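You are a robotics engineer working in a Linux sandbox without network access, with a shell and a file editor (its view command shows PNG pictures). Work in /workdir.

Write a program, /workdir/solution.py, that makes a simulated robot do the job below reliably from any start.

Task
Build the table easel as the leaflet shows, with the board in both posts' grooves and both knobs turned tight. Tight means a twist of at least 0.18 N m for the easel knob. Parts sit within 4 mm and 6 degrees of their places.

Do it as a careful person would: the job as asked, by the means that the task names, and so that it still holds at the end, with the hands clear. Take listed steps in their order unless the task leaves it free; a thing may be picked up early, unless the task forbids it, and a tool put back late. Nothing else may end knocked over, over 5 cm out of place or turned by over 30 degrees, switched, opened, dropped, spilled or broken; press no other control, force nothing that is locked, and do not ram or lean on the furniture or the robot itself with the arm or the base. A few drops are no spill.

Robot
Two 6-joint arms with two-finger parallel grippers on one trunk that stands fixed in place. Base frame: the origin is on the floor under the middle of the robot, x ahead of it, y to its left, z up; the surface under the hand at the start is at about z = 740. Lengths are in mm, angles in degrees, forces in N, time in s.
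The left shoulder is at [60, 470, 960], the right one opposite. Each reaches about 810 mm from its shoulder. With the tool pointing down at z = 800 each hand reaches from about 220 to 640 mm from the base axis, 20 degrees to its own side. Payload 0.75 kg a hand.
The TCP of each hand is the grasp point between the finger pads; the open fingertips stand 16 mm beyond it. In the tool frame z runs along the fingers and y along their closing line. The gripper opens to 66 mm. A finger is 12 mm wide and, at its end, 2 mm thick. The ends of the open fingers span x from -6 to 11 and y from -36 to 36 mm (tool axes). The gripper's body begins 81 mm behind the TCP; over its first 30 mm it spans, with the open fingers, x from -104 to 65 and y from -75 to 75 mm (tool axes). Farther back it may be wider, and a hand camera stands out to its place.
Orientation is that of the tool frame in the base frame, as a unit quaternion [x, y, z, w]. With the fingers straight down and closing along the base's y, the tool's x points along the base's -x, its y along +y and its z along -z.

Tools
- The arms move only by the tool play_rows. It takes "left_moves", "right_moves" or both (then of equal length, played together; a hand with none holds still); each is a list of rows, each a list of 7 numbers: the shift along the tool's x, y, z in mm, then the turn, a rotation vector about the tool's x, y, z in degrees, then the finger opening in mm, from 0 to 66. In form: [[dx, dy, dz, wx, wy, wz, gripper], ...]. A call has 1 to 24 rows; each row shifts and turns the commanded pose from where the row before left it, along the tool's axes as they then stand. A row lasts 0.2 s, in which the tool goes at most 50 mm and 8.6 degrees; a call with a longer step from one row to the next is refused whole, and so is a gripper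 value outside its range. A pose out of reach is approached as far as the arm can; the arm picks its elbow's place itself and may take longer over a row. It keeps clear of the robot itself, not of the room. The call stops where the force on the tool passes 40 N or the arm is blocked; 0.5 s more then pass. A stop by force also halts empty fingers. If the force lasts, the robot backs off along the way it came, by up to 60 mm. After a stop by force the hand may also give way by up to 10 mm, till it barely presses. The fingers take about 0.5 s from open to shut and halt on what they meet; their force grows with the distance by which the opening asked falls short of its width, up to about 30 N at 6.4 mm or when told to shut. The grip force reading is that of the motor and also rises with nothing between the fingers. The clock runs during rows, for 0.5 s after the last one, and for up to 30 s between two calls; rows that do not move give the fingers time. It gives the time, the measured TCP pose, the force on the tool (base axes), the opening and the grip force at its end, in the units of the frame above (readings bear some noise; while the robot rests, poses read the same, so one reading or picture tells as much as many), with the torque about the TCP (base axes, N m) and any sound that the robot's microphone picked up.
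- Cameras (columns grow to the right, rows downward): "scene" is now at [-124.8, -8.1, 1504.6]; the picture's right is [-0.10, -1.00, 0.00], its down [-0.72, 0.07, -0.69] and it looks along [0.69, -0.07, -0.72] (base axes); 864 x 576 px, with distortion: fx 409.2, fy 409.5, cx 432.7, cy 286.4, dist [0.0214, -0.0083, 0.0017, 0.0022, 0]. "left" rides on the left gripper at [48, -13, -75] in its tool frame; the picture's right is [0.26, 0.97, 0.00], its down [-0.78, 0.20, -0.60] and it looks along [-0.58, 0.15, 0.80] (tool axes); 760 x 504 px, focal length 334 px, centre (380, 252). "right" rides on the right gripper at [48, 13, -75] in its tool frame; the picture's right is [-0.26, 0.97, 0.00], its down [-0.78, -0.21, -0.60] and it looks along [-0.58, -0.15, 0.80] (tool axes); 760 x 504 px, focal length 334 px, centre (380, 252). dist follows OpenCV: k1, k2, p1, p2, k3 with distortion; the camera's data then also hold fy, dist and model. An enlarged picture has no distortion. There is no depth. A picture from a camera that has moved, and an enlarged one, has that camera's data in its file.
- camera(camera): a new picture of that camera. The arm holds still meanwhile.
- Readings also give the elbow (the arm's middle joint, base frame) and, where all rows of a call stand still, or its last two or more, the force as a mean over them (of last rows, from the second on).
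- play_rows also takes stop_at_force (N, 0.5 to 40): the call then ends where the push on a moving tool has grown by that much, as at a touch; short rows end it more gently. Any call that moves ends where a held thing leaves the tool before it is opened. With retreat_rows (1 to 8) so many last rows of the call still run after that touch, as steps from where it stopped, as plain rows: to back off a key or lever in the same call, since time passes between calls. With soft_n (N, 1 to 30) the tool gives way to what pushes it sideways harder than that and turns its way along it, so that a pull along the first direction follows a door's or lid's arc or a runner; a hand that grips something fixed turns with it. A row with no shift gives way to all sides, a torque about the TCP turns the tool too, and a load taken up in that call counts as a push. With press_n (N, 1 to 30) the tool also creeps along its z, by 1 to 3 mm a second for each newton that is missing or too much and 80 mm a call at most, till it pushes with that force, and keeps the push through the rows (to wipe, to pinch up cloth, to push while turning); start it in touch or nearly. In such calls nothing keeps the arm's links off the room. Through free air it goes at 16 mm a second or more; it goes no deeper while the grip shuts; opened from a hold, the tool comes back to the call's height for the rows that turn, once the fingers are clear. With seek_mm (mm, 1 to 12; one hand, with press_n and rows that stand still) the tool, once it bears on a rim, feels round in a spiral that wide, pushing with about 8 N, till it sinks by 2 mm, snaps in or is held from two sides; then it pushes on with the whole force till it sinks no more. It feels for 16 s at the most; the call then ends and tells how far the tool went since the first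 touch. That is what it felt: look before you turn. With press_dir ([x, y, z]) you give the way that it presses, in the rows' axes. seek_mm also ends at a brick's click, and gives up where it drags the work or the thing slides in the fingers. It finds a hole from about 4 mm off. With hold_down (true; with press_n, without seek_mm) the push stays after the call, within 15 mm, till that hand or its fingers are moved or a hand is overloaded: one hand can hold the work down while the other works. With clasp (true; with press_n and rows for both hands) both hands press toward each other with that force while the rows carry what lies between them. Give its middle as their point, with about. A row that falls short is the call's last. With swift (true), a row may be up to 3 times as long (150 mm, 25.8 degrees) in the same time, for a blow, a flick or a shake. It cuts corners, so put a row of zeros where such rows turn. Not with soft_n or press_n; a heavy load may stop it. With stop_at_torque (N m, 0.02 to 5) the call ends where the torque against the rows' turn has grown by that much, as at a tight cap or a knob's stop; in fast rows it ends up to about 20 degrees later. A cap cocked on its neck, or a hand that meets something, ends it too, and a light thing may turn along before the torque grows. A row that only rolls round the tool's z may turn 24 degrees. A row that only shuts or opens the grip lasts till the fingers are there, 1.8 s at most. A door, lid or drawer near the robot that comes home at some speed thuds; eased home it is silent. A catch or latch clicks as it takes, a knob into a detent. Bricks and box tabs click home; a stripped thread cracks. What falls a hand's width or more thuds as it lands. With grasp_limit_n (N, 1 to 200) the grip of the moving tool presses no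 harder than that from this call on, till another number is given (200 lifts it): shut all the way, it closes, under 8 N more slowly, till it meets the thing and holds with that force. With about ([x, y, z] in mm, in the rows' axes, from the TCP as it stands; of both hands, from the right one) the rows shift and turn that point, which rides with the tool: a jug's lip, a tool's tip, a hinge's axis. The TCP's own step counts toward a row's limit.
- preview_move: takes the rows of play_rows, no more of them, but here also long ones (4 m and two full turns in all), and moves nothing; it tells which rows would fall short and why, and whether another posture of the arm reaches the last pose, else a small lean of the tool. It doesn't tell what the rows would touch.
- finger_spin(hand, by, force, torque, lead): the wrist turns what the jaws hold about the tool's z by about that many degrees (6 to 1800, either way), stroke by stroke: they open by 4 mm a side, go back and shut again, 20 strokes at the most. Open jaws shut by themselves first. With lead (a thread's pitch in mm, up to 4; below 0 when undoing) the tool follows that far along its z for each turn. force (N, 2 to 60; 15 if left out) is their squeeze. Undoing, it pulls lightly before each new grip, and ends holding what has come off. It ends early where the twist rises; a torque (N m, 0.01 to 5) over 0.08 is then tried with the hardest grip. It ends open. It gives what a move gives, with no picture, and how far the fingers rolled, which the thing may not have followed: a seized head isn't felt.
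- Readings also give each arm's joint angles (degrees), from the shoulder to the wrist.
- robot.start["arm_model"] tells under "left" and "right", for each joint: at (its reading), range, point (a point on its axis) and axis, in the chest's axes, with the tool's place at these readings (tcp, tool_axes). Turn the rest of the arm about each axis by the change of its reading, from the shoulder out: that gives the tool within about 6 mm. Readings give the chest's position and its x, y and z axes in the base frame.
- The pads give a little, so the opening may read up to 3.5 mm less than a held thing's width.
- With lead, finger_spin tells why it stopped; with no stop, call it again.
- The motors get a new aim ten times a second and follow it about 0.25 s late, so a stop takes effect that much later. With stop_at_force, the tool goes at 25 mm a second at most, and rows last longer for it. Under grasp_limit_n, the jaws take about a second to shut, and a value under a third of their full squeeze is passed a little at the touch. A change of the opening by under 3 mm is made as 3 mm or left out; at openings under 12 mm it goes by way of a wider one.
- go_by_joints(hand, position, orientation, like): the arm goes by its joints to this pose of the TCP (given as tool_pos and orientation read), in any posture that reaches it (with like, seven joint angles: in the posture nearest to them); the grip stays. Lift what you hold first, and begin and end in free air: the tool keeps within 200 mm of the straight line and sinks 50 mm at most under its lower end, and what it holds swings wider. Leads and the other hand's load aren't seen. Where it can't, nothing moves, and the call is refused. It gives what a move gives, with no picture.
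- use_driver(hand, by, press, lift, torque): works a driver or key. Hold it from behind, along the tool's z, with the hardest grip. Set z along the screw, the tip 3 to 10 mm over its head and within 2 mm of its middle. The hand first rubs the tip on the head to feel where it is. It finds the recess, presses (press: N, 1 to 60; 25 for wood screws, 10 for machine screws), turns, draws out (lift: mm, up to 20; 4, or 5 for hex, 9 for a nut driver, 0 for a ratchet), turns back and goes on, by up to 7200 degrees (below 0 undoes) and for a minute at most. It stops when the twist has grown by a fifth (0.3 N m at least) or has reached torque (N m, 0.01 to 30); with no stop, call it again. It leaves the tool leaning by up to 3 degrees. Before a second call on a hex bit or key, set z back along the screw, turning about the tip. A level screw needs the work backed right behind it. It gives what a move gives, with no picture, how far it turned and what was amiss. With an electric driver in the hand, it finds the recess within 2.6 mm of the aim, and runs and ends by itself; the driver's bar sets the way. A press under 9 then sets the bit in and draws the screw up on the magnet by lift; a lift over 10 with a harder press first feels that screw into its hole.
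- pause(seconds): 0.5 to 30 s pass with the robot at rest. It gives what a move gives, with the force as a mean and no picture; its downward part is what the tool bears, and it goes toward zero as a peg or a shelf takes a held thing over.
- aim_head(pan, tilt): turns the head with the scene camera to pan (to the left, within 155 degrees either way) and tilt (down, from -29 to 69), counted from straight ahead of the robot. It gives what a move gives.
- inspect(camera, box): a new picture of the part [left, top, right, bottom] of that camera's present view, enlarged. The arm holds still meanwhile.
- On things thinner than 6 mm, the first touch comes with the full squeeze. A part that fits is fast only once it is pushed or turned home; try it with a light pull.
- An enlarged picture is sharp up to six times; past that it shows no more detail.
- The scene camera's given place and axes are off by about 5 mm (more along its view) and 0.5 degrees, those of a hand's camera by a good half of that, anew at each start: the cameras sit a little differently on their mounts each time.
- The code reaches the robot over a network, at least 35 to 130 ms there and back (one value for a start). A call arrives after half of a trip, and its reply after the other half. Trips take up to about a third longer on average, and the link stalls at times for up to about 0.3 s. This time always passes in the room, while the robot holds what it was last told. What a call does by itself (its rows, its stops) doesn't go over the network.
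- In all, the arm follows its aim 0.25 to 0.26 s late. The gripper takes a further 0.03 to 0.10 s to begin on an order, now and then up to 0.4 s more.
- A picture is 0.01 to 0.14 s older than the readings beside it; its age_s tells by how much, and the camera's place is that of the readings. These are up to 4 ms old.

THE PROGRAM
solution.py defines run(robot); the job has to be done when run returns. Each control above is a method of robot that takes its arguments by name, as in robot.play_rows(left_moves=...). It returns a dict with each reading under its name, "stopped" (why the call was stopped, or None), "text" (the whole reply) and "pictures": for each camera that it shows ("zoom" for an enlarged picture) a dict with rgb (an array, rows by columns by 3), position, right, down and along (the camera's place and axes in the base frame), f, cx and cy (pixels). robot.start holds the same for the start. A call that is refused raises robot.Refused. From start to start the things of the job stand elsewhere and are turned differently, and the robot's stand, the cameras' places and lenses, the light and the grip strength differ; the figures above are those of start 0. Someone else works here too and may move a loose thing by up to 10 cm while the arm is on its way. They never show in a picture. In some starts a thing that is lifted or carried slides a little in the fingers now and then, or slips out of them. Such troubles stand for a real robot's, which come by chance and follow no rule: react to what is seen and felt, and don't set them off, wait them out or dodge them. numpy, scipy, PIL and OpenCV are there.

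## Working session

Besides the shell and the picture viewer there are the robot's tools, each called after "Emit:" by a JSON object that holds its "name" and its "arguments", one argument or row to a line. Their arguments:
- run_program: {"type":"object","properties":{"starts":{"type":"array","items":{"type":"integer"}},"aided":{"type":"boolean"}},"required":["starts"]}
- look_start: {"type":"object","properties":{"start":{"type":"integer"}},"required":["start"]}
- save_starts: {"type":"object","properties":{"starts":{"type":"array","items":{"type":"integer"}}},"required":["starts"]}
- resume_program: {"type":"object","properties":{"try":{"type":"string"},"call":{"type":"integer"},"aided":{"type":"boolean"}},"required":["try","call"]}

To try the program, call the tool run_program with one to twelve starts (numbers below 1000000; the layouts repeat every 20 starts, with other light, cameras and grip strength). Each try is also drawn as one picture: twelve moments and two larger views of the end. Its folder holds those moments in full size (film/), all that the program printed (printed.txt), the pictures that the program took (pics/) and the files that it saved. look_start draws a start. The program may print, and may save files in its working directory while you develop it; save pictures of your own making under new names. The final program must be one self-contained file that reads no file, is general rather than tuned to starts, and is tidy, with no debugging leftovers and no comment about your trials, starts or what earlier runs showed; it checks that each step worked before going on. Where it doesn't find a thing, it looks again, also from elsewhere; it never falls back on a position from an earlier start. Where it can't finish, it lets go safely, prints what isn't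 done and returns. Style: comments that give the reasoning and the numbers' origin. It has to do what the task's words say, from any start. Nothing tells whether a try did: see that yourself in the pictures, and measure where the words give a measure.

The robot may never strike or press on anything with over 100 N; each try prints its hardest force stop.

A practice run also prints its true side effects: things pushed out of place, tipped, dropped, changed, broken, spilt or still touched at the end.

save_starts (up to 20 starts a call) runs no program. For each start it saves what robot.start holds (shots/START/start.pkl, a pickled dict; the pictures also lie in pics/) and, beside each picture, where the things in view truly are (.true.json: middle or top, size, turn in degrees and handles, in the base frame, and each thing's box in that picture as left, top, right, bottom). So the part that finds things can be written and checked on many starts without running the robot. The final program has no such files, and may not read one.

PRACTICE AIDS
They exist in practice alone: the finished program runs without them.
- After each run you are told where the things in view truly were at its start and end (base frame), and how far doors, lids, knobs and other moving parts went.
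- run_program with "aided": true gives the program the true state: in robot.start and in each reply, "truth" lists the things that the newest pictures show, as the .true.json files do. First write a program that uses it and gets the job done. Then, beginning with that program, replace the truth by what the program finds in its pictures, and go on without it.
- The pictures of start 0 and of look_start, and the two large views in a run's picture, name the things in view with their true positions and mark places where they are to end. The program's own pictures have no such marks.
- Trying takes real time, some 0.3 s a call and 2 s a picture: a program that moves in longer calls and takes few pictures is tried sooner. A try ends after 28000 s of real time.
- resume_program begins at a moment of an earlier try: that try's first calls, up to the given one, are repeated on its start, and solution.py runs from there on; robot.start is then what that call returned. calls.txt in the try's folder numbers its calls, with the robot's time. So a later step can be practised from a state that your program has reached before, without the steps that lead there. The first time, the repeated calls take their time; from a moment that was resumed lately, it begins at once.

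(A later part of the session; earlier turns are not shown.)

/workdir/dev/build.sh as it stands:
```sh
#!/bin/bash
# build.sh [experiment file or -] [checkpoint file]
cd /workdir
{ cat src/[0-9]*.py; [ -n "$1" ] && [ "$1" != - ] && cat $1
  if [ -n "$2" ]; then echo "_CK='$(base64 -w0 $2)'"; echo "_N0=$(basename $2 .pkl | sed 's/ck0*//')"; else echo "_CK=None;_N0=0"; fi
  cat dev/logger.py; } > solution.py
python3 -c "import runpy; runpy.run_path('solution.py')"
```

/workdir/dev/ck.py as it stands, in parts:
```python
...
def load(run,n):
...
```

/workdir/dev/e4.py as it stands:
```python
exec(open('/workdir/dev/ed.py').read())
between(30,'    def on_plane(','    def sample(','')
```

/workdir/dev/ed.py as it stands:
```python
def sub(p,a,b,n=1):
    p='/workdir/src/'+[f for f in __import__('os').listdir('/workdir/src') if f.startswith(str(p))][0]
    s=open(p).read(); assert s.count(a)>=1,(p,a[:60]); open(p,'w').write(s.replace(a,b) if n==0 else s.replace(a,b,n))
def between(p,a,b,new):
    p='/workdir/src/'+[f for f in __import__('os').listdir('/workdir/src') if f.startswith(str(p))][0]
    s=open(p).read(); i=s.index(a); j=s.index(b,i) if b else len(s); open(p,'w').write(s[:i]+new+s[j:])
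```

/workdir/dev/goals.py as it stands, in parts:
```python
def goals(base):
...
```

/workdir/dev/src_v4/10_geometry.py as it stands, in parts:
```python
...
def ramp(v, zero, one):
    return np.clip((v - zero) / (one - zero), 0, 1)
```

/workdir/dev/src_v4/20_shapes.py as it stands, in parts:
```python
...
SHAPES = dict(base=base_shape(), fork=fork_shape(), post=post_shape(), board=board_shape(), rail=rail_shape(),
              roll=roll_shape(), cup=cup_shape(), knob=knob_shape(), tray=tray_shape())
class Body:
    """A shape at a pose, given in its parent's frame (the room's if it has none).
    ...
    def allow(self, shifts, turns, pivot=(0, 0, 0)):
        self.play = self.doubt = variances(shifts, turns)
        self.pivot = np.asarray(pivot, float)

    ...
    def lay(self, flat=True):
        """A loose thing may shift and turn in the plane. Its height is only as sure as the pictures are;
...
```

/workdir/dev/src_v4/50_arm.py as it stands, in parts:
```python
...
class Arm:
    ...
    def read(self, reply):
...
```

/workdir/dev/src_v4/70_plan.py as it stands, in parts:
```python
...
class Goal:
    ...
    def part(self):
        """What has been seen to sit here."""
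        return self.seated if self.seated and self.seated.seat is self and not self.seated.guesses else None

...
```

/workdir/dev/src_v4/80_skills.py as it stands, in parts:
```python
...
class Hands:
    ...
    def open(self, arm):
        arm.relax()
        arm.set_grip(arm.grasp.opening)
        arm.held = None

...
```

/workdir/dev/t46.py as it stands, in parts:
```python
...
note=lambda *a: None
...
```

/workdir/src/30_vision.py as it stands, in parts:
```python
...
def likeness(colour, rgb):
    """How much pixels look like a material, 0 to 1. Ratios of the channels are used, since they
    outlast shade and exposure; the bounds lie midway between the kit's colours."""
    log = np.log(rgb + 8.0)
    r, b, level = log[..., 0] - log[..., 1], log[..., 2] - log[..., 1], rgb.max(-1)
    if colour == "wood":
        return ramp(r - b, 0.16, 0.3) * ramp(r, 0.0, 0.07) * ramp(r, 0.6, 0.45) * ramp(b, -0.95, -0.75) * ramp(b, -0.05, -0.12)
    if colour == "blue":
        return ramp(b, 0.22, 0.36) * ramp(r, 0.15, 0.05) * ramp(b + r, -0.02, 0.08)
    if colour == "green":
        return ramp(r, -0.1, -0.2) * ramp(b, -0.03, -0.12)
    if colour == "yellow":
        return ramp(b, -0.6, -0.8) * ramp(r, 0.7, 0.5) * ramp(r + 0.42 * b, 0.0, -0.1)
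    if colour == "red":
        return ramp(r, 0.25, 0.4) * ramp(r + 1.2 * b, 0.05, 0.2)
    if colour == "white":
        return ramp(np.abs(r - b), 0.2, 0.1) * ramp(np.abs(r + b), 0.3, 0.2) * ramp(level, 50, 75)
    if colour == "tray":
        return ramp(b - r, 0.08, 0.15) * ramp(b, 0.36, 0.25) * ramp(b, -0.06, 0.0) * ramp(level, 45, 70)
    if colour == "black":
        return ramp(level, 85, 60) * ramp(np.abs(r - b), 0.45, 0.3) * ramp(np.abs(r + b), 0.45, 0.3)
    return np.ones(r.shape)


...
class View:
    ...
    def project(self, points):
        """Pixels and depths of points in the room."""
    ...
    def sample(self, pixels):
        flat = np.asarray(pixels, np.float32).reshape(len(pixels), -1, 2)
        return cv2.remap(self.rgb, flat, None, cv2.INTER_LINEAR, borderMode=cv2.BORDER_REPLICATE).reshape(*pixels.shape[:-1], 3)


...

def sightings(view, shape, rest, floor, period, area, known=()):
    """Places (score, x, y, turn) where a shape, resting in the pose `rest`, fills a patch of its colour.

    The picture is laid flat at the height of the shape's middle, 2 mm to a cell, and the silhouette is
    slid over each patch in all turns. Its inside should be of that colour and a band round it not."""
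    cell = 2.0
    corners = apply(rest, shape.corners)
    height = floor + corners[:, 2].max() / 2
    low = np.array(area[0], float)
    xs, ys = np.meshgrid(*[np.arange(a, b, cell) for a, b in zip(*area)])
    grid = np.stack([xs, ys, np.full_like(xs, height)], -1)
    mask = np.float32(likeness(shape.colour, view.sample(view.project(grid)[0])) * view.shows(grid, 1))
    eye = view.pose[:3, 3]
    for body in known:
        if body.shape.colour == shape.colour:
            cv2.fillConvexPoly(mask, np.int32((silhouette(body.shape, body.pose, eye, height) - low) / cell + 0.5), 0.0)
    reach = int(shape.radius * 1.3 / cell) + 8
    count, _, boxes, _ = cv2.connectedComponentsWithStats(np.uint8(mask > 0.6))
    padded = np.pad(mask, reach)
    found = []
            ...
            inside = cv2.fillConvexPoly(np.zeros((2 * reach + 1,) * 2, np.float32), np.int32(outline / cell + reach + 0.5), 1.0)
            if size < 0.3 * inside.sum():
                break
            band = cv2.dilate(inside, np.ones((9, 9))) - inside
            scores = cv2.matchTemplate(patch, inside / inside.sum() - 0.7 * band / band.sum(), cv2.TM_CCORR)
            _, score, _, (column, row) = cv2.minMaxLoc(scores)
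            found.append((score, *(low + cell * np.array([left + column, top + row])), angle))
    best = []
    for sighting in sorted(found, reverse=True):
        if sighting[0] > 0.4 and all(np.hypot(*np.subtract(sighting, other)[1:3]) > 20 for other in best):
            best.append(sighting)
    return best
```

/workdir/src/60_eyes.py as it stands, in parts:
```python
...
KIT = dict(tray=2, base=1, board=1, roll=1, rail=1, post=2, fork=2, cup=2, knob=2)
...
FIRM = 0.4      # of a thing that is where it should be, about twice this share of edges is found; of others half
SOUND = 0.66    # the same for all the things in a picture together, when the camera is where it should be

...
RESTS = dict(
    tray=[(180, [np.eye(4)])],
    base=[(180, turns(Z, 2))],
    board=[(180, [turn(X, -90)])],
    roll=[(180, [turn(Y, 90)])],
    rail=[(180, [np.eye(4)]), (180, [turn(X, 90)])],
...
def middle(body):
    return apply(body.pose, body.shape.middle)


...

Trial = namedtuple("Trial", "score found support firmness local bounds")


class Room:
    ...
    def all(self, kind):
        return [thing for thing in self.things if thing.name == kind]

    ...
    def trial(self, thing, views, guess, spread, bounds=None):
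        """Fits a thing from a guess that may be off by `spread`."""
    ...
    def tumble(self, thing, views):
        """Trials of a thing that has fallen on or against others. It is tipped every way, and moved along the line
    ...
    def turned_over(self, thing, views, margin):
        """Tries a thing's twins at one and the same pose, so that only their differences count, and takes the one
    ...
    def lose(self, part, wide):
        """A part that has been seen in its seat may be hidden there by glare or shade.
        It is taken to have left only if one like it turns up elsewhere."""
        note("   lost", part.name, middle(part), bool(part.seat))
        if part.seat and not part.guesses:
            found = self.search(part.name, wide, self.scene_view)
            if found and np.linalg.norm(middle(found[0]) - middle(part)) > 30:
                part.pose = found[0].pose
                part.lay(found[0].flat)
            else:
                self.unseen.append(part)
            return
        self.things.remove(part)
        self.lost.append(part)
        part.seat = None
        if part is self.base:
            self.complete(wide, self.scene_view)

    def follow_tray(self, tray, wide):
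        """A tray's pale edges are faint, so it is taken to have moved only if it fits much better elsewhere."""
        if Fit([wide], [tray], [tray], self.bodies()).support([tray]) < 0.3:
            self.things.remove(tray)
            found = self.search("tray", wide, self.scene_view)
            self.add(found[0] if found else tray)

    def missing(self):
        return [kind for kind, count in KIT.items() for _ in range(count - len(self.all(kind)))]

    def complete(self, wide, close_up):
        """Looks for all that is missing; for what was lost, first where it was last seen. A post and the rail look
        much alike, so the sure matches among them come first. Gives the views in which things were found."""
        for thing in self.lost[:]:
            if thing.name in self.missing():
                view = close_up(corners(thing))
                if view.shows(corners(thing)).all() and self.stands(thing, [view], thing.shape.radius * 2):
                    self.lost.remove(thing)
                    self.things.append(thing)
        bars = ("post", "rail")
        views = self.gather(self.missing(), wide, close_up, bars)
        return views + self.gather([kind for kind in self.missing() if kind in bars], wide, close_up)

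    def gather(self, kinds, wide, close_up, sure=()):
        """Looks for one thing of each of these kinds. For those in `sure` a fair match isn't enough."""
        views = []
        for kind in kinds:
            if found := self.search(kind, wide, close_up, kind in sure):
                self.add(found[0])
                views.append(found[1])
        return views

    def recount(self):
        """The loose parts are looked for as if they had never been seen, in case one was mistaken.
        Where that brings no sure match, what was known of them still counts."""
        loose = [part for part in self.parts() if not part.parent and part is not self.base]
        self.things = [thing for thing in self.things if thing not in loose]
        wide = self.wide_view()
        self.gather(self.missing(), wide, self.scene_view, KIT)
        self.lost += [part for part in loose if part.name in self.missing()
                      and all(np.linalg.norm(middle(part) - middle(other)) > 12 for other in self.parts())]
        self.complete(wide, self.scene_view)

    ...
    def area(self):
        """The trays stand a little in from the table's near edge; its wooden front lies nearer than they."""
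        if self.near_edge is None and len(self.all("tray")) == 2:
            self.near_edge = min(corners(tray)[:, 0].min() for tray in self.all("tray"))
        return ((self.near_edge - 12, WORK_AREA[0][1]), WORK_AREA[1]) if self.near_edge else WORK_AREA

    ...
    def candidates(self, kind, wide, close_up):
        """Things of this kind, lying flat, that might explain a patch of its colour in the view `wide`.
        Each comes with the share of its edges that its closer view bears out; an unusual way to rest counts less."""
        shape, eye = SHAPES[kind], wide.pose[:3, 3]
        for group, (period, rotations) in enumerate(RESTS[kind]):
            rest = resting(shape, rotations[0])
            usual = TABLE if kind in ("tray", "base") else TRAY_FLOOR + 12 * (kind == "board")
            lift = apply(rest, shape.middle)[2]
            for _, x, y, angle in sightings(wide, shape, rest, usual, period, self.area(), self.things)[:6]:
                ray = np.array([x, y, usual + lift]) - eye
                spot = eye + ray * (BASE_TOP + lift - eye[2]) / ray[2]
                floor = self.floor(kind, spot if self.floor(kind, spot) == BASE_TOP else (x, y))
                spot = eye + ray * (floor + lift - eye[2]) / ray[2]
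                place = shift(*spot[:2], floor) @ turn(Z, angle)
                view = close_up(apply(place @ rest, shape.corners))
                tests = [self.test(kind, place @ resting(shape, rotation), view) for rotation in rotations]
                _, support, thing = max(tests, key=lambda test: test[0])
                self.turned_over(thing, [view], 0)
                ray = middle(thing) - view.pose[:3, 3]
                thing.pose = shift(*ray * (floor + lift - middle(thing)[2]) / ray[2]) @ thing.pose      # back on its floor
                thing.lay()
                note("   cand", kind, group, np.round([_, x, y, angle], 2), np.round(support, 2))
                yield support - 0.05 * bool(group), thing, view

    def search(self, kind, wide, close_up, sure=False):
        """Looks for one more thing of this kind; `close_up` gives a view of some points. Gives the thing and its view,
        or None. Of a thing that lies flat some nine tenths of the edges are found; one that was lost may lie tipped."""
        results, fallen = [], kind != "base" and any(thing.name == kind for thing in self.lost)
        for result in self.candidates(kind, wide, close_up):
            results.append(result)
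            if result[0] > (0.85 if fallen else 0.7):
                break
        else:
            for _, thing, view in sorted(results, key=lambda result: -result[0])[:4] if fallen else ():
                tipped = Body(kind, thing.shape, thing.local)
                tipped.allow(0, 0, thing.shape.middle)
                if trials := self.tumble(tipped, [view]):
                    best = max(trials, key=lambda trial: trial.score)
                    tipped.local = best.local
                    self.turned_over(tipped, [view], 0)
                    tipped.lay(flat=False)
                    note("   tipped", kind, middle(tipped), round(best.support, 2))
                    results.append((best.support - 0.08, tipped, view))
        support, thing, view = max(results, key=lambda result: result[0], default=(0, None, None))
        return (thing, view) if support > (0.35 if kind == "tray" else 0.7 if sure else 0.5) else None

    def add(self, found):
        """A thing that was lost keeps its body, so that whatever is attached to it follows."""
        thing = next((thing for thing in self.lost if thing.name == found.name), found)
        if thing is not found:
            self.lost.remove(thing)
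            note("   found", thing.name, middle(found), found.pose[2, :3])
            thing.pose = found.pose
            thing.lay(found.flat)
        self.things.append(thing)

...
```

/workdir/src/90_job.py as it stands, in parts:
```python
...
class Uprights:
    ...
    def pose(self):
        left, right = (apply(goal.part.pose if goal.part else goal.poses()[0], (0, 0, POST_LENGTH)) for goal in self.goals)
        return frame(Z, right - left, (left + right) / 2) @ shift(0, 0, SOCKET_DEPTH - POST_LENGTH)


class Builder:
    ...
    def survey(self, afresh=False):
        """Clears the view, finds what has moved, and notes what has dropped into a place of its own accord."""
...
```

```bash
cd /workdir; python3 - <<'E'
exec(open('dev/ed.py').read())
sub(30,'ramp(np.abs(r - b), 0.2, 0.1) * ramp(np.abs(r + b), 0.3, 0.2)','ramp(np.abs(r - b - 0.04), 0.2, 0.1) * ramp(np.abs(r + b), 0.3, 0.2)')
sub(30,'''def sightings(view, shape, rest, floor, period, area, known=()):
    """Places (score, x, y, turn) where a shape, resting in the pose `rest`, fills a patch of its colour.
''','''def sightings(view, gains, shape, rest, floor, period, area, known):
    """Places (x, y, turn) where a shape, resting in the pose `rest`, fills a patch of its colour, the likeliest first.
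''')
sub(30,'view.sample(view.project(grid)[0])) * view.shows','view.sample(view.project(grid)[0]) * gains) * view.shows')
sub(30,'''    for sighting in sorted(found, reverse=True):
        if sighting[0] > 0.4 and all(np.hypot(*np.subtract(sighting, other)[1:3]) > 20 for other in best):
            best.append(sighting)
''','''    for score, x, y, angle in sorted(found, reverse=True):
        if score > 0.4 and all(np.hypot(x - other[0], y - other[1]) > 20 for other in best):
            best.append((x, y, angle))
''')
sub(60,'''SOUND = 0.66 ''','''# Sunlight is some 14 % warmer than the room's light. Gains for a picture as it is balanced, for a sunny patch in it,
# and for the shade in a sunny one.
LIGHTS = np.array([(1, 1, 1), (0.94, 1, 1.07), (1.07, 1, 0.94)])
SOUND = 0.66 ''')
s=open('src/60_eyes.py').read()
i=s.index('# Sunlight is some'); j=s.index('SOUND = 0.66'); k=s.index('\n',j)+1
open('src/60_eyes.py','w').write(s[:i]+s[j:k]+s[i:j]+s[k:])
sub(60,'''        shape, eye = SHAPES[kind], wide.pose[:3, 3]
        for group, (period, rotations) in enumerate(RESTS[kind]):
''','''        shape, eye, tried = SHAPES[kind], wide.pose[:3, 3], []
        for gains, (group, (period, rotations)) in itertools.product(LIGHTS, enumerate(RESTS[kind])):
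''')
sub(60,'''            for _, x, y, angle in sightings(wide, shape, rest, usual, period, self.area(), self.things)[:6]:
''','''            for x, y, angle in sightings(wide, gains, shape, rest, usual, period, self.area(), self.things)[:6]:
                if any(group == other and np.hypot(x - a, y - b) < 8 for other, a, b in tried):
                    continue
                tried.append((group, x, y))
''')
sub(60,'note("   cand", kind, group, np.round([_, x, y, angle], 2)','note("   cand", kind, group, gains[0], np.round([x, y, angle], 2)')
E
sed -n 5,14p src/60_eyes.py
sed -i 's/^    room.take_stock(); show(.stock.); room.recount.*/    t0=time.time(); room.take_stock(); show("stock %ds"%(time.time()-t0)); continue/' dev/t46.py
(OMP_NUM_THREADS=1 timeout 550 python3 -u dev/t46.py 206 219 201 237 229 & OMP_NUM_THREADS=1 timeout 550 python3 -u dev/t46.py 211 214 217 227 216; wait) | cut -c1-330
```

```text
KIT = dict(tray=2, base=1, board=1, roll=1, rail=1, post=2, fork=2, cup=2, knob=2)
WORK_AREA = ((180, -700), (720, 700))      # what the hands can reach of the table
FIRM = 0.4      # of a thing that is where it should be, about twice this share of edges is found; of others half
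SOUND = 0.66    # the same for all the things in a picture together, when the camera is where it should be
# Sunlight is some 14 % warmer than the room's light. Gains for a picture as it is balanced, for a sunny patch in it,
# and for the shade in a sunny one.
LIGHTS = np.array([(1, 1, 1), (0.94, 1, 1.07), (1.07, 1, 0.94)])


206 stock 22s 63 missing [] lost [] [('tray', 8), ('tray', 3), ('base', 2), ('board', 7), ('roll', 9), ('rail', 8), ('post', 7), ('fork', 1), ('fork', 3), ('cup', 3), ('cup', 6), ('knob', 8), ('knob', 6), ('post', 5)]
211 stock 34s 98 missing ['post'] lost [] [('tray', 2), ('tray', 6), ('base', 2), ('board', 2), ('roll', 5), ('fork', 2), ('fork', 3), ('cup', 3), ('cup', 2), ('knob', 5), ('knob', 4), ('rail', 110), ('post', 4)]
219 stock 27s 60 missing [] lost [] [('tray', 3), ('tray', 7), ('base', 4), ('board', 4), ('roll', 4), ('rail', 3), ('fork', 5), ('fork', 6), ('cup', 5), ('cup', 10), ('knob', 3), ('knob', 4), ('post', 4), ('post', 4)]
214 stock 18s 75 missing ['board', 'fork', 'fork'] lost [] [('tray', 5), ('tray', 17), ('base', 10), ('roll', 16), ('rail', 15), ('post', 12), ('post', 13), ('cup', 4), ('cup', 7), ('knob', 12), ('knob', 14)]
217 stock 17s 50 missing ['rail'] lost [] [('tray', 7), ('tray', 8), ('base', 5), ('board', 7), ('roll', 8), ('post', 8), ('post', 7), ('fork', 5), ('fork', 5), ('cup', 7), ('cup', 7), ('knob', 6), ('knob', 8)]
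201 stock 38s 94 missing ['board', 'post', 'fork'] lost [] [('tray', 10), ('tray', 15), ('base', 11), ('roll', 8), ('fork', 13), ('cup', 14), ('cup', 15), ('knob', 9), ('knob', 10), ('rail', 60), ('post', 2)]
227 stock 28s 56 missing ['board', 'fork', 'fork'] lost [] [('tray', 1), ('tray', 4), ('base', 2), ('roll', 3), ('rail', 3), ('cup', 1), ('cup', 0), ('knob', 3), ('knob', 2), ('post', 1), ('post', 3)]
237 stock 17s 53 missing ['post', 'fork'] lost [] [('tray', 15), ('tray', 12), ('base', 13), ('board', 12), ('roll', 15), ('rail', 15), ('post', 14), ('fork', 12), ('cup', 11), ('cup', 11), ('knob', 15), ('knob', 14)]
216 stock 31s 53 missing ['post'] lost [] [('tray', 2), ('tray', 5), ('base', 4), ('board', 8), ('roll', 2), ('rail', 63), ('fork', 5), ('fork', 5), ('cup', 4), ('cup', 5), ('knob', 2), ('knob', 2), ('post', 14)]
229 stock 32s 104 missing ['post'] lost [] [('tray', 9), ('tray', 10), ('base', 10), ('board', 17), ('roll', 9), ('fork', 11), ('fork', 11), ('cup', 17), ('cup', 17), ('knob', 9), ('knob', 8), ('rail', 9), ('post', 10)]
```

```bash
cd /workdir; for s in 102 103 104 105 107 108 110 113 116 117 118; do echo -n "$s: "; grep "cand" runs/024_start$s/notes.txt | head -22 | awk '{printf "%s %s  ", $3, $NF}'; echo; done
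```

```text
102: tray 0.98  tray 0.85  base 0.89  board 1.0  roll 0.92  rail 0.96  post 0.98  post 0.98  fork 0.92  fork 0.97  cup 0.99  cup 0.99  knob 1.0  knob 1.0  
103: tray 0.85  tray 0.95  base 0.95  board 0.99  roll 0.92  rail 0.99  post 0.97  post 0.97  fork 0.93  fork 0.97  cup 0.95  cup 0.99  knob 1.0  knob 0.97  
104: tray 0.93  tray 0.91  base 0.67  base 0.23  base 0.22  base 0.24  base 0.09  base 0.08  board 0.97  roll 0.9  rail 0.89  post 0.98  post 0.98  fork 0.98  fork 0.98  cup 0.98  cup 1.0  knob 1.0  knob 0.96  
105: tray 0.74  tray 0.83  base 0.93  board 1.0  roll 0.94  rail 0.99  post 0.96  post 0.97  fork 0.97  fork 0.95  cup 0.99  cup 0.99  knob 0.99  knob 1.0  
107: tray 0.93  tray 0.91  base 0.9  board 0.99  roll 0.2  roll 0.31  roll 0.88  rail 1.0  post 0.96  post 0.95  fork 0.98  fork 0.98  cup 0.98  cup 0.99  knob 0.94  knob 1.0  
108: tray 0.83  tray 0.95  base 0.83  board 0.98  roll 0.93  rail 1.0  post 0.87  post 0.96  fork 0.98  fork 0.98  cup 0.97  cup 0.97  knob 0.98  knob 1.0  
110: tray 0.99  tray 0.9  base 0.86  board 0.84  roll 0.9  rail 1.0  post 0.96  post 0.97  fork 0.95  fork 0.98  cup 0.96  cup 0.98  knob 1.0  knob 1.0  knob 0.98  
113: tray 0.95  tray 0.95  base 0.88  board 0.99  roll 0.92  rail 0.99  post 0.96  post 0.97  fork 0.97  fork 0.96  cup 0.98  cup 0.98  knob 0.99  knob 0.99  
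116: tray 0.97  tray 0.71  base 0.89  board 0.95  roll 0.95  rail 0.99  post 0.95  post 0.97  fork 0.93  fork 0.89  cup 0.99  cup 0.99  knob 1.0  knob 0.99  
117: tray 0.81  tray 0.94  base 0.8  board 0.95  roll 0.09  roll 0.27  roll 0.31  roll 0.01  roll 0.34  roll 0.31  rail 0.0  rail 0.6  rail 0.0  rail 0.39  rail 0.42  rail 0.22  rail 0.39  rail 0.19  rail 0.13  post 0.8  post 0.0  post 0.0  
118: tray 0.98  tray 0.96  base 0.97  board 0.99  roll 0.9  rail 1.0  post 0.98  post 0.99  fork 0.97  fork 0.96  cup 1.0  cup 0.98  knob 1.0  knob 1.0  post 0.96  
```

```bash
cd /workdir; python3 - <<'E'
exec(open('dev/ed.py').read())
sub(60,'''Trial = namedtuple("Trial", "score found support firmness local bounds")
''','''Trial = namedtuple("Trial", "score found support firmness local bounds")
Find = namedtuple("Find", "support thing view")
''')
sub(60,'''        much alike, so the sure matches among them come first. Gives''','''        much alike, so among them the best match comes first. Gives''')
sub(60,'''        return views + self.gather([kind for kind in self.missing() if kind in bars], wide, close_up)
''','''        while finds := [find for kind in bars if kind in self.missing() and (find := self.search(kind, wide, close_up))]:
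            best = max(finds, key=lambda find: find.support)
            self.add(best.thing)
            views.append(best.view)
        return views
''')
sub(60,'''    def gather(self, kinds, wide, close_up, sure=()):
        """Looks for one thing of each of these kinds. For those in `sure` a fair match isn't enough."""
        views = []
        for kind in kinds:
            if found := self.search(kind, wide, close_up, kind in sure):
                self.add(found[0])
                views.append(found[1])
''','''    def gather(self, wide, close_up, sure):
        """Looks once for each thing that is missing. For the kinds in `sure` a fair match isn't enough."""
        views = []
        for kind in self.missing():
            if find := self.search(kind, wide, close_up, kind in sure):
                self.add(find.thing)
                views.append(find.view)
''')
sub(60,'self.gather(self.missing(), wide, close_up, bars)','self.gather(wide, close_up, bars)')
sub(60,'self.gather(self.missing(), wide, self.scene_view, KIT)','self.gather(wide, self.scene_view, KIT)')
sub(60,'''            found = self.search(part.name, wide, self.scene_view)
            if found and np.linalg.norm(middle(found[0]) - middle(part)) > 30:
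                part.pose = found[0].pose
                part.lay(found[0].flat)
''','''            find = self.search(part.name, wide, self.scene_view, sure=True)
            if find and np.linalg.norm(middle(find.thing) - middle(part)) > 30:
                part.pose = find.thing.pose
                part.lay(find.thing.flat)
''')
sub(60,'''            found = self.search("tray", wide, self.scene_view)
            self.add(found[0] if found else tray)
''','''            find = self.search("tray", wide, self.scene_view)
            self.add(find.thing if find else tray)
''')
sub(60,'yield support - 0.05 * bool(group), thing, view','yield Find(support - 0.05 * bool(group), thing, view)')
between(60,'    def search(self, kind, wide, close_up, sure=False):','    def add(self, found):','''    def search(self, kind, wide, close_up, sure=False):
        """The best find of one more thing of this kind, or None; `close_up` gives a view of some points.
        Of a thing that lies flat some nine tenths of the edges are found; one that was lost may lie tipped."""
        finds, fallen = [], kind != "base" and any(thing.name == kind for thing in self.lost)
        for find in self.candidates(kind, wide, close_up):
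            finds.append(find)
            if find.support > (0.85 if fallen else 0.7):
                break
        else:
            for _, thing, view in sorted(finds, key=lambda find: -find.support)[:4] if fallen else ():
                tipped = Body(kind, thing.shape, thing.local)
                tipped.allow(0, 0, thing.shape.middle)
                if trials := self.tumble(tipped, [view]):
                    best = max(trials, key=lambda trial: trial.score)
                    tipped.local = best.local
                    self.turned_over(tipped, [view], 0)
                    tipped.lay(flat=False)
                    note("   tipped", kind, middle(tipped), round(best.support, 2))
                    finds.append(Find(best.support - 0.08, tipped, view))
        least = 0.35 if kind == "tray" else 0.7 if sure else 0.5
        return max((find for find in finds if find.support > least), key=lambda find: find.support, default=None)

''')
E
(OMP_NUM_THREADS=1 timeout 550 python3 -u dev/t46.py 201 229 & OMP_NUM_THREADS=1 timeout 550 python3 -u dev/t46.py 211 216; wait) | cut -c1-330; python3 dev/final.py /tmp/final_check.py
```

```text
211 stock 36s 103 missing ['post'] lost [] [('tray', 2), ('tray', 6), ('base', 2), ('board', 2), ('roll', 5), ('fork', 2), ('fork', 3), ('cup', 3), ('cup', 2), ('knob', 5), ('knob', 4), ('rail', 110), ('post', 4)]
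201 stock 40s 121 missing ['board', 'rail', 'fork'] lost [] [('tray', 9), ('tray', 14), ('base', 11), ('roll', 9), ('fork', 13), ('cup', 13), ('cup', 14), ('knob', 9), ('knob', 10), ('post', 3), ('post', 10)]
216 stock 29s 53 missing ['post'] lost [] [('tray', 2), ('tray', 5), ('base', 4), ('board', 8), ('roll', 2), ('rail', 63), ('fork', 5), ('fork', 5), ('cup', 4), ('cup', 5), ('knob', 2), ('knob', 2), ('post', 14)]
229 stock 35s 110 missing ['post'] lost [] [('tray', 9), ('tray', 10), ('base', 10), ('board', 17), ('roll', 9), ('fork', 11), ('fork', 11), ('cup', 17), ('cup', 17), ('knob', 9), ('knob', 8), ('rail', 9), ('post', 10)]
unused set() set()
undefined {'pace'}
lines 2754 longest 133
```

```bash
cd /workdir; python3 - <<'E'
exec(open('dev/ed.py').read())
sub(60,'''def search(self, kind, wide, close_up, sure=False):
        """The best find of one more thing of this kind, or None; `close_up` gives a view of some points.
        Of a thing that lies flat some nine tenths of the edges are found; one that was lost may lie tipped."""''',
'''def search(self, kind, wide, close_up, least=0.5):
        """The best find of one more thing of this kind, or None; `close_up` gives a view of some points. Of a thing
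        that lies flat some nine tenths of the edges are found, and of a post taken for the rail up to 0.7.
        One that was lost may lie tipped."""''')
sub(60,'if find.support > (0.85 if fallen else 0.7):','if find.support > max(least, 0.85 if fallen else 0.7):')
sub(60,'''        least = 0.35 if kind == "tray" else 0.7 if sure else 0.5
''','''        least = 0.35 if kind == "tray" else least
''')
sub(60,'self.search(kind, wide, close_up, kind in sure)','self.search(kind, wide, close_up, 0.8 if kind in sure else 0.5)')
sub(60,'self.scene_view, sure=True)','self.scene_view, 0.7)')
E
cat > dev/x_recount.py <<'E'
_adv=Builder.advance; _did=set()
def _advance(self,goal,failures):
    k=self.goals.index(goal)
    if k in (4,8) and k not in _did and not self.carrier and int(self.room.arms[0].robot.start['left_tool_pos'][0]*10)%3==0:
        _did.add(k); note('FORCED RECOUNT'); self.survey(True)
    return _adv(self,goal,failures)
Builder.advance=_advance
E
(OMP_NUM_THREADS=1 timeout 550 python3 -u dev/t46.py 207 & OMP_NUM_THREADS=1 timeout 550 python3 -u dev/t46.py 216; wait) | cut -c1-330; dev/build.sh dev/x_recount.py; rm -rf dev/src_v5; cp -r src dev/src_v5; python3 - <<'E'
import pickle
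for i in (219,206,201,237,232,218,211,229,214,220,222,216):
    print(i,int(pickle.load(open(f'/workdir/shots/{i}/start.pkl','rb'))['left_tool_pos'][0]*10)%3,end='; ')
E
df -h /workdir | tail -1
```

```text
207 stock 25s 62 missing [] lost [] [('tray', 12), ('tray', 9), ('base', 9), ('board', 7), ('roll', 12), ('fork', 8), ('fork', 8), ('cup', 9), ('cup', 9), ('knob', 12), ('knob', 11), ('rail', 11), ('post', 11), ('post', 12)]
216 stock 36s 74 missing ['post'] lost [] [('tray', 2), ('tray', 5), ('base', 4), ('board', 8), ('roll', 2), ('fork', 5), ('fork', 5), ('cup', 4), ('cup', 5), ('knob', 2), ('knob', 2), ('rail', 63), ('post', 14)]
219 2; 206 2; 201 0; 237 1; 232 2; 218 1; 211 1; 229 1; 214 0; 220 2; 222 1; 216 2; /dev/vda        252G   12G   70G  15% /
```

Emit:
{"name": "run_program", "arguments": {
  "starts": [117,219,206,201,237,232,218,211,229,214,220,222],
  "aided": true
}}

```text
start 117: the program ran to its end; ended at 1240 s after 829 calls; force stops 0; side effects: none; picture: runs/027_start117/film.png
truly, at the start (base frame, mm): easel base middle [462.0, 83.0, 755.0], turned -93.0 degrees; roll fork middle [360.0, 391.0, 750.0], turned -90.0 degrees; grooved post middle [480.0, -107.0, 755.0], turned -57.0 degrees; water cup middle [367.0, 523.0, 771.0], turned -94.0 degrees; roll fork middle [355.0, 323.0, 750.0], turned -97.0 degrees; grooved post middle [479.0, -161.0, 755.0], turned -57.0 degrees; water cup middle [361.0, 451.0, 771.0], turned -94.0 degrees; easel board middle [513.0, 411.0, 758.0], turned -94.0 degrees; easel rail middle [478.0, -219.0, 750.0], turned -1.0 degrees; paper roll middle [472.0, -297.0, 767.0], turned -1.0 degrees; easel knob middle [326.0, -139.0, 754.0], turned 89.0 degrees; easel knob middle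 [313.0, -268.0, 754.0], turned -129.0 degrees; easel tray middle [454.0, 416.0, 748.0], turned -94.0 degrees; easel tray middle [448.0, -210.0, 752.0], turned -91.0 degrees
truly, at the end (base frame, mm): easel base middle [359.0, 70.0, 755.0], turned -89.0 degrees; grooved post middle [361.0, -29.0, 849.0], turned 90.0 degrees; water cup middle [306.0, 151.0, 775.0], turned 86.0 degrees; grooved post middle [358.0, 170.0, 849.0], turned -90.0 degrees; water cup middle [307.0, -12.0, 775.0], turned 104.0 degrees; easel board middle [359.0, 71.0, 848.0], turned 91.0 degrees; easel rail middle [360.0, 70.0, 934.0], turned 91.0 degrees; easel knob middle [358.0, 170.0, 950.0], turned -11.0 degrees; easel knob middle [361.0, -29.0, 950.0], turned 82.0 degrees; easel tray middle [448.0, 417.0, 748.0], turned -95.0 degrees
The easel is built.
calls 819 wall 2620 s

start 219: the program ran to its end; ended at 1268 s after 814 calls; force stops 0; side effects: none; picture: runs/027_start219/film.png
truly, at the start (base frame, mm): easel base middle [438.0, 47.0, 755.0], turned -96.0 degrees; roll fork middle [357.0, 343.0, 750.0], turned -89.0 degrees; grooved post middle [476.0, -153.0, 755.0], turned -58.0 degrees; water cup middle [360.0, 476.0, 771.0], turned -93.0 degrees; roll fork middle [354.0, 275.0, 750.0], turned -96.0 degrees; grooved post middle [475.0, -207.0, 755.0], turned -58.0 degrees; water cup middle [357.0, 404.0, 771.0], turned -93.0 degrees; easel board middle [510.0, 368.0, 758.0], turned -93.0 degrees; easel rail middle [474.0, -265.0, 750.0], turned -1.0 degrees; paper roll middle [468.0, -343.0, 767.0], turned -1.0 degrees; easel knob middle [323.0, -186.0, 754.0], turned 89.0 degrees; easel knob middle [310.0, -324.0, 754.0], turned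 -152.0 degrees; easel tray middle [450.0, 371.0, 748.0], turned -93.0 degrees; easel tray middle [444.0, -257.0, 752.0], turned -91.0 degrees
truly, at the end (base frame, mm): easel base middle [355.0, 23.0, 755.0], turned -89.0 degrees; grooved post middle [356.0, -77.0, 849.0], turned 90.0 degrees; water cup middle [301.0, 104.0, 775.0], turned 115.0 degrees; grooved post middle [353.0, 124.0, 849.0], turned -89.0 degrees; water cup middle [303.0, -59.0, 775.0], turned 110.0 degrees; easel board middle [354.0, 24.0, 848.0], turned 91.0 degrees; easel rail middle [354.0, 23.0, 934.0], turned 90.0 degrees; easel knob middle [356.0, -77.0, 950.0], turned -11.0 degrees; easel knob middle [353.0, 124.0, 950.0], turned 78.0 degrees; easel tray middle [443.0, 373.0, 748.0], turned -93.0 degrees
The easel is built.
calls 803 wall 2612 s

start 206: the program ran to its end; ended at 1577 s after 1062 calls; force stops 0; side effects: none; picture: runs/027_start206/film.png
truly, at the start (base frame, mm): easel base middle [456.0, 53.0, 755.0], turned -1.0 degrees; roll fork middle [374.0, 328.0, 750.0], turned -89.0 degrees; grooved post middle [460.0, -146.0, 755.0], turned -48.0 degrees; water cup middle [376.0, 461.0, 771.0], turned -93.0 degrees; roll fork middle [371.0, 260.0, 750.0], turned -96.0 degrees; grooved post middle [463.0, -199.0, 755.0], turned -48.0 degrees; water cup middle [373.0, 389.0, 771.0], turned -93.0 degrees; easel board middle [526.0, 354.0, 758.0], turned -93.0 degrees; easel rail middle [465.0, -257.0, 750.0], turned 3.0 degrees; paper roll middle [465.0, -336.0, 767.0], turned 3.0 degrees; easel knob middle [309.0, -188.0, 754.0], turned 93.0 degrees; easel knob middle [314.0, -268.0, 754.0], turned 93.0 degrees; easel tray middle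 [466.0, 357.0, 748.0], turned -93.0 degrees; easel tray middle [435.0, -251.0, 752.0], turned -87.0 degrees; leaflet middle [749.0, -31.0, 873.0], turned -94.0 degrees
truly, at the end (base frame, mm): easel base middle [339.0, 36.0, 755.0], turned -89.0 degrees; grooved post middle [341.0, -64.0, 849.0], turned 91.0 degrees; water cup middle [288.0, -47.0, 775.0], turned 88.0 degrees; grooved post middle [337.0, 136.0, 849.0], turned -90.0 degrees; water cup middle [285.0, 117.0, 775.0], turned 99.0 degrees; easel board middle [339.0, 37.0, 848.0], turned 91.0 degrees; easel rail middle [340.0, 36.0, 934.0], turned 91.0 degrees; easel knob middle [341.0, -64.0, 950.0], turned -8.0 degrees; easel knob middle [337.0, 136.0, 950.0], turned -41.0 degrees; easel tray middle [465.0, 358.0, 748.0], turned -93.0 degrees
The easel is built.
calls 1048 wall 3064 s

start 201: the program ran to its end; ended at 1286 s after 906 calls; force stops 0; side effects: none; picture: runs/027_start201/film.png
truly, at the start (base frame, mm): easel base middle [453.0, -16.0, 755.0], turned 5.0 degrees; roll fork middle [362.0, 266.0, 750.0], turned -77.0 degrees; grooved post middle [471.0, -206.0, 755.0], turned -59.0 degrees; water cup middle [338.0, 397.0, 771.0], turned -81.0 degrees; roll fork middle [372.0, 199.0, 750.0], turned -84.0 degrees; grooved post middle [471.0, -260.0, 755.0], turned -59.0 degrees; water cup middle [348.0, 326.0, 771.0], turned -81.0 degrees; easel board middle [506.0, 321.0, 758.0], turned -81.0 degrees; easel rail middle [470.0, -318.0, 750.0], turned 0.0 degrees; paper roll middle [465.0, -396.0, 767.0], turned 0.0 degrees; easel knob middle [318.0, -240.0, 754.0], turned 90.0 degrees; easel knob middle [303.0, -400.0, 754.0], turned 38.0 degrees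; easel tray middle [447.0, 312.0, 748.0], turned -81.0 degrees; easel tray middle [440.0, -310.0, 752.0], turned -90.0 degrees
truly, at the end (base frame, mm): easel base middle [337.0, -1.0, 755.0], turned -90.0 degrees; grooved post middle [337.0, -101.0, 849.0], turned 90.0 degrees; water cup middle [285.0, 81.0, 775.0], turned 122.0 degrees; grooved post middle [337.0, 99.0, 849.0], turned -90.0 degrees; water cup middle [284.0, -83.0, 775.0], turned 124.0 degrees; easel board middle [337.0, 0.0, 848.0], turned 90.0 degrees; easel rail middle [338.0, -1.0, 934.0], turned -90.0 degrees; easel knob middle [337.0, -100.0, 951.0], turned 49.0 degrees; easel knob middle [337.0, 99.0, 950.0], turned -72.0 degrees; easel tray middle [440.0, -310.0, 752.0], turned -90.0 degrees; easel tray middle [443.0, 306.0, 748.0], turned -81.0 degrees
The easel is built.
calls 898 wall 2762 s

start 237: the program ran to its end; ended at 2359 s after 1561 calls; force stops 0; side effects: none; picture: runs/027_start237/film.png
truly, at the start (base frame, mm): easel base middle [462.0, 83.0, 755.0], turned -93.0 degrees; roll fork middle [360.0, 391.0, 750.0], turned -90.0 degrees; grooved post middle [480.0, -107.0, 755.0], turned -57.0 degrees; water cup middle [367.0, 523.0, 771.0], turned -94.0 degrees; roll fork middle [355.0, 323.0, 750.0], turned -97.0 degrees; grooved post middle [479.0, -161.0, 755.0], turned -57.0 degrees; water cup middle [361.0, 451.0, 771.0], turned -94.0 degrees; easel board middle [513.0, 411.0, 758.0], turned -94.0 degrees; easel rail middle [478.0, -219.0, 750.0], turned -1.0 degrees; paper roll middle [472.0, -297.0, 767.0], turned -1.0 degrees; easel knob middle [326.0, -139.0, 754.0], turned 89.0 degrees; easel knob middle [313.0, -268.0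, 754.0], turned -129.0 degrees; easel tray middle [454.0, 416.0, 748.0], turned -94.0 degrees; easel tray middle [448.0, -210.0, 752.0], turned -91.0 degrees; leaflet middle [775.0, 95.0, 873.0], turned -94.0 degrees
truly, at the end (base frame, mm): easel base middle [357.0, 70.0, 755.0], turned -90.0 degrees; roll fork middle [411.0, -22.0, 782.0], turned -180.0 degrees; grooved post middle [357.0, -32.0, 849.0], turned -90.0 degrees; water cup middle [367.0, 524.0, 771.0], turned -95.0 degrees; roll fork middle [412.0, 162.0, 782.0], turned 180.0 degrees; grooved post middle [357.0, 170.0, 849.0], turned -90.0 degrees; water cup middle [361.0, 452.0, 771.0], turned -95.0 degrees; easel board middle [536.0, 442.0, 758.0], turned -69.0 degrees; easel rail middle [478.0, -219.0, 750.0], turned -1.0 degrees; paper roll middle [411.0, 69.0, 803.0], turned 90.0 degrees; easel knob middle [326.0, -140.0, 754.0], turned 89.0 degrees; easel knob middle [313.0, -268.0, 754.0], turned -129.0 degrees; easel tray middle [454.0, 417.0, 748.0], turned -95.0 degrees
Not done: board, rail, left knob, right knob, right cup, left cup. Last trouble: the board doesn't go in.
calls 1547 wall 4264 s

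start 232: the program ran to its end; ended at 1450 s after 906 calls; force stops 0; side effects: none; picture: runs/027_start232/film.png
truly, at the start (base frame, mm): easel base middle [473.0, 50.0, 755.0], turned -87.0 degrees; roll fork middle [421.0, 351.0, 750.0], turned -82.0 degrees; grooved post middle [521.0, -156.0, 755.0], turned -55.0 degrees; water cup middle [408.0, 483.0, 771.0], turned -86.0 degrees; roll fork middle [425.0, 283.0, 750.0], turned -89.0 degrees; grooved post middle [521.0, -210.0, 755.0], turned -55.0 degrees; water cup middle [413.0, 411.0, 771.0], turned -86.0 degrees; easel board middle [569.0, 393.0, 758.0], turned -86.0 degrees; easel rail middle [520.0, -268.0, 750.0], turned 0.0 degrees; paper roll middle [515.0, -346.0, 767.0], turned 0.0 degrees; easel knob middle [368.0, -190.0, 754.0], turned 90.0 degrees; easel knob middle [353.0, -294.0, 754.0], turned 52.0 degrees; easel tray middle [490.0, -260.0, 752.0], turned -90.0 degrees; easel tray middle [509.0, 389.0, 748.0], turned -86.0 degrees
truly, at the end (base frame, mm): easel base middle [406.0, 16.0, 755.0], turned -91.0 degrees; grooved post middle [404.0, -84.0, 849.0], turned 89.0 degrees; water cup middle [352.0, -65.0, 775.0], turned 44.0 degrees; grooved post middle [408.0, 116.0, 849.0], turned -92.0 degrees; water cup middle [355.0, 99.0, 775.0], turned 95.0 degrees; easel board middle [406.0, 17.0, 848.0], turned 89.0 degrees; easel rail middle [406.0, 16.0, 934.0], turned 89.0 degrees; easel knob middle [408.0, 116.0, 950.0], turned -12.0 degrees; easel knob middle [404.0, -84.0, 950.0], turned 19.0 degrees; easel tray middle [501.0, 389.0, 748.0], turned -87.0 degrees
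The easel is built.
calls 895 wall 2919 s

start 218: the program ran to its end; ended at 881 s after 213 calls; force stops 0; side effects: none; picture: runs/027_start218/film.png
truly, at the start (base frame, mm): easel base middle [443.0, -53.0, 755.0], turned 176.0 degrees; roll fork middle [403.0, 268.0, 750.0], turned -84.0 degrees; grooved post middle [529.0, -204.0, 755.0], turned -48.0 degrees; water cup middle [393.0, 400.0, 771.0], turned -88.0 degrees; roll fork middle [406.0, 200.0, 750.0], turned -91.0 degrees; grooved post middle [529.0, -258.0, 755.0], turned -48.0 degrees; water cup middle [396.0, 328.0, 771.0], turned -88.0 degrees; easel board middle [552.0, 306.0, 758.0], turned -88.0 degrees; easel rail middle [529.0, -316.0, 750.0], turned 1.0 degrees; paper roll middle [525.0, -394.0, 767.0], turned 1.0 degrees; easel knob middle [376.0, -239.0, 754.0], turned 91.0 degrees; easel knob middle [367.0, -288.0, 754.0], turned 176.0 degrees; easel tray middle [492.0, 304.0, 748.0], turned -88.0 degrees; easel tray middle [499.0, -308.0, 752.0], turned -89.0 degrees
truly, at the end (base frame, mm): easel base middle [443.0, -53.0, 755.0], turned 176.0 degrees; roll fork middle [348.0, -101.0, 782.0], turned -94.0 degrees; grooved post middle [529.0, -204.0, 755.0], turned -48.0 degrees; water cup middle [393.0, 400.0, 771.0], turned -88.0 degrees; roll fork middle [406.0, 200.0, 750.0], turned -91.0 degrees; grooved post middle [529.0, -258.0, 755.0], turned -48.0 degrees; water cup middle [396.0, 328.0, 771.0], turned -88.0 degrees; easel board middle [552.0, 306.0, 758.0], turned -88.0 degrees; easel rail middle [529.0, -316.0, 750.0], turned 1.0 degrees; paper roll middle [525.0, -394.0, 767.0], turned 1.0 degrees; easel knob middle [376.0,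 -239.0, 754.0], turned 91.0 degrees; easel knob middle [367.0, -288.0, 754.0], turned 176.0 degrees; easel tray middle [499.0, -308.0, 752.0], turned -89.0 degrees
Not done: left fork, paper roll, left post, right post, board, rail, left knob, right knob, right cup, left cup. Last trouble: no hand can bring a fork to its place.
calls 213 wall 2262 s

start 211: the program ran to its end; ended at 1456 s after 908 calls; force stops 0; side effects: none; picture: runs/027_start211/film.png
truly, at the start (base frame, mm): easel base middle [437.0, -60.0, 755.0], turned -89.0 degrees; roll fork middle [347.0, 216.0, 750.0], turned -90.0 degrees; grooved post middle [471.0, -256.0, 755.0], turned -60.0 degrees; water cup middle [352.0, 349.0, 771.0], turned -94.0 degrees; roll fork middle [343.0, 148.0, 750.0], turned -97.0 degrees; grooved post middle [471.0, -310.0, 755.0], turned -60.0 degrees; water cup middle [347.0, 277.0, 771.0], turned -94.0 degrees; easel board middle [500.0, 239.0, 758.0], turned -94.0 degrees; easel rail middle [470.0, -368.0, 750.0], turned 0.0 degrees; paper roll middle [465.0, -446.0, 767.0], turned 0.0 degrees; easel knob middle [318.0, -290.0, 754.0], turned 90.0 degrees; easel knob middle [303.0, -452.0, 754.0], turned 116.0 degrees; easel tray middle [440.0, -360.0, 752.0], turned -90.0 degrees; easel tray middle [440.0, 243.0, 748.0], turned -94.0 degrees
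truly, at the end (base frame, mm): easel base middle [344.0, -45.0, 755.0], turned -91.0 degrees; grooved post middle [346.0, 55.0, 849.0], turned -91.0 degrees; water cup middle [290.0, -126.0, 775.0], turned -3.0 degrees; grooved post middle [343.0, -144.0, 849.0], turned 89.0 degrees; water cup middle [293.0, 38.0, 775.0], turned 131.0 degrees; easel board middle [345.0, -44.0, 848.0], turned 89.0 degrees; easel rail middle [344.0, -45.0, 934.0], turned -90.0 degrees; easel knob middle [346.0, 55.0, 950.0], turned -102.0 degrees; easel knob middle [343.0, -144.0, 951.0], turned 62.0 degrees; easel tray middle [440.0, -360.0, 752.0], turned -90.0 degrees
The easel is built.
calls 901 wall 3015 s

start 229: the program ran to its end; ended at 1410 s after 929 calls; force stops 0; side effects: none; picture: runs/027_start229/film.png
truly, at the start (base frame, mm): easel base middle [476.0, -2.0, 755.0], turned -93.0 degrees; roll fork middle [404.0, 288.0, 750.0], turned -77.0 degrees; grooved post middle [521.0, -206.0, 755.0], turned -60.0 degrees; water cup middle [378.0, 419.0, 771.0], turned -81.0 degrees; roll fork middle [415.0, 221.0, 750.0], turned -84.0 degrees; grooved post middle [521.0, -260.0, 755.0], turned -60.0 degrees; water cup middle [390.0, 348.0, 771.0], turned -81.0 degrees; easel board middle [547.0, 345.0, 758.0], turned -81.0 degrees; easel rail middle [520.0, -318.0, 750.0], turned 0.0 degrees; paper roll middle [515.0, -396.0, 767.0], turned 0.0 degrees; easel knob middle [368.0, -240.0, 754.0], turned 90.0 degrees; easel knob middle [368.0, -424.0, 754.0], turned -92.0 degrees; easel tray middle [488.0, 335.0, 748.0], turned -81.0 degrees; easel tray middle [490.0, -310.0, 752.0], turned -90.0 degrees
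truly, at the end (base frame, mm): easel base middle [380.0, -1.0, 755.0], turned -90.0 degrees; grooved post middle [380.0, -101.0, 849.0], turned 89.0 degrees; water cup middle [328.0, 81.0, 775.0], turned 145.0 degrees; grooved post middle [381.0, 99.0, 849.0], turned -90.0 degrees; water cup middle [327.0, -83.0, 775.0], turned 147.0 degrees; easel board middle [380.0, -1.0, 848.0], turned 90.0 degrees; easel rail middle [381.0, -2.0, 934.0], turned 89.0 degrees; easel knob middle [381.0, 99.0, 950.0], turned 19.0 degrees; easel knob middle [380.0, -101.0, 950.0], turned 136.0 degrees; easel tray middle [483.0, 335.0, 748.0], turned -81.0 degrees
The easel is built.
calls 921 wall 2915 s

start 214: the program ran to its end; ended at 1398 s after 919 calls; force stops 0; side effects: none; picture: runs/027_start214/film.png
truly, at the start (base frame, mm): easel base middle [465.0, -54.0, 755.0], turned -81.0 degrees; roll fork middle [347.0, 255.0, 750.0], turned -91.0 degrees; grooved post middle [468.0, -253.0, 755.0], turned -50.0 degrees; water cup middle [355.0, 387.0, 771.0], turned -95.0 degrees; roll fork middle [341.0, 187.0, 750.0], turned -98.0 degrees; grooved post middle [469.0, -307.0, 755.0], turned -50.0 degrees; water cup middle [349.0, 315.0, 771.0], turned -95.0 degrees; easel board middle [501.0, 274.0, 758.0], turned -95.0 degrees; easel rail middle [469.0, -365.0, 750.0], turned 1.0 degrees; paper roll middle [465.0, -443.0, 767.0], turned 1.0 degrees; easel knob middle [316.0, -290.0, 754.0], turned 91.0 degrees; easel knob middle [317.0, -369.0, 754.0], turned 91.0 degrees; easel tray middle [441.0, 279.0, 748.0], turned -95.0 degrees; easel tray middle [439.0, -357.0, 752.0], turned -89.0 degrees
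truly, at the end (base frame, mm): easel base middle [346.0, -15.0, 755.0], turned -90.0 degrees; grooved post middle [345.0, 85.0, 849.0], turned -90.0 degrees; water cup middle [293.0, 66.0, 775.0], turned 108.0 degrees; grooved post middle [347.0, -115.0, 849.0], turned 90.0 degrees; water cup middle [293.0, -97.0, 775.0], turned 126.0 degrees; easel board middle [346.0, -14.0, 848.0], turned 90.0 degrees; easel rail middle [346.0, -15.0, 934.0], turned -89.0 degrees; easel knob middle [347.0, -114.0, 950.0], turned -120.0 degrees; easel knob middle [345.0, 85.0, 950.0], turned -38.0 degrees; easel tray middle [442.0, -356.0, 752.0], turned -89.0 degrees; easel tray middle [435.0, 280.0, 748.0], turned -96.0 degrees
The easel is built.
calls 911 wall 2912 s

start 220: the simulator could not run this start; take another

start 222: the program ran to its end; ended at 1442 s after 857 calls; force stops 0; side effects: none; picture: runs/027_start222/film.png
truly, at the start (base frame, mm): easel base middle [425.0, -73.0, 755.0], turned -86.0 degrees; roll fork middle [367.0, 220.0, 750.0], turned -86.0 degrees; grooved post middle [471.0, -256.0, 755.0], turned -59.0 degrees; water cup middle [364.0, 353.0, 771.0], turned -90.0 degrees; roll fork middle [366.0, 152.0, 750.0], turned -93.0 degrees; grooved post middle [471.0, -310.0, 755.0], turned -59.0 degrees; water cup middle [363.0, 281.0, 771.0], turned -90.0 degrees; easel board middle [518.0, 251.0, 758.0], turned -90.0 degrees; easel rail middle [470.0, -368.0, 750.0], turned 0.0 degrees; paper roll middle [465.0, -446.0, 767.0], turned 0.0 degrees; easel knob middle [318.0, -290.0, 754.0], turned 90.0 degrees; easel knob middle [306.0, -447.0, 754.0], turned 152.0 degrees; easel tray middle [440.0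, -360.0, 752.0], turned -90.0 degrees; easel tray middle [458.0, 252.0, 748.0], turned -90.0 degrees
truly, at the end (base frame, mm): easel base middle [353.0, -25.0, 755.0], turned -93.0 degrees; grooved post middle [357.0, 74.0, 849.0], turned -93.0 degrees; water cup middle [296.0, -105.0, 775.0], turned 138.0 degrees; grooved post middle [348.0, -125.0, 849.0], turned 87.0 degrees; water cup middle [304.0, 59.0, 775.0], turned 131.0 degrees; easel board middle [353.0, -25.0, 848.0], turned 87.0 degrees; easel rail middle [353.0, -26.0, 934.0], turned -93.0 degrees; easel knob middle [348.0, -125.0, 951.0], turned 56.0 degrees; easel knob middle [357.0, 74.0, 950.0], turned 46.0 degrees; easel tray middle [440.0, -360.0, 752.0], turned -90.0 degrees
The easel is built.
calls 847 wall 3203 s
```

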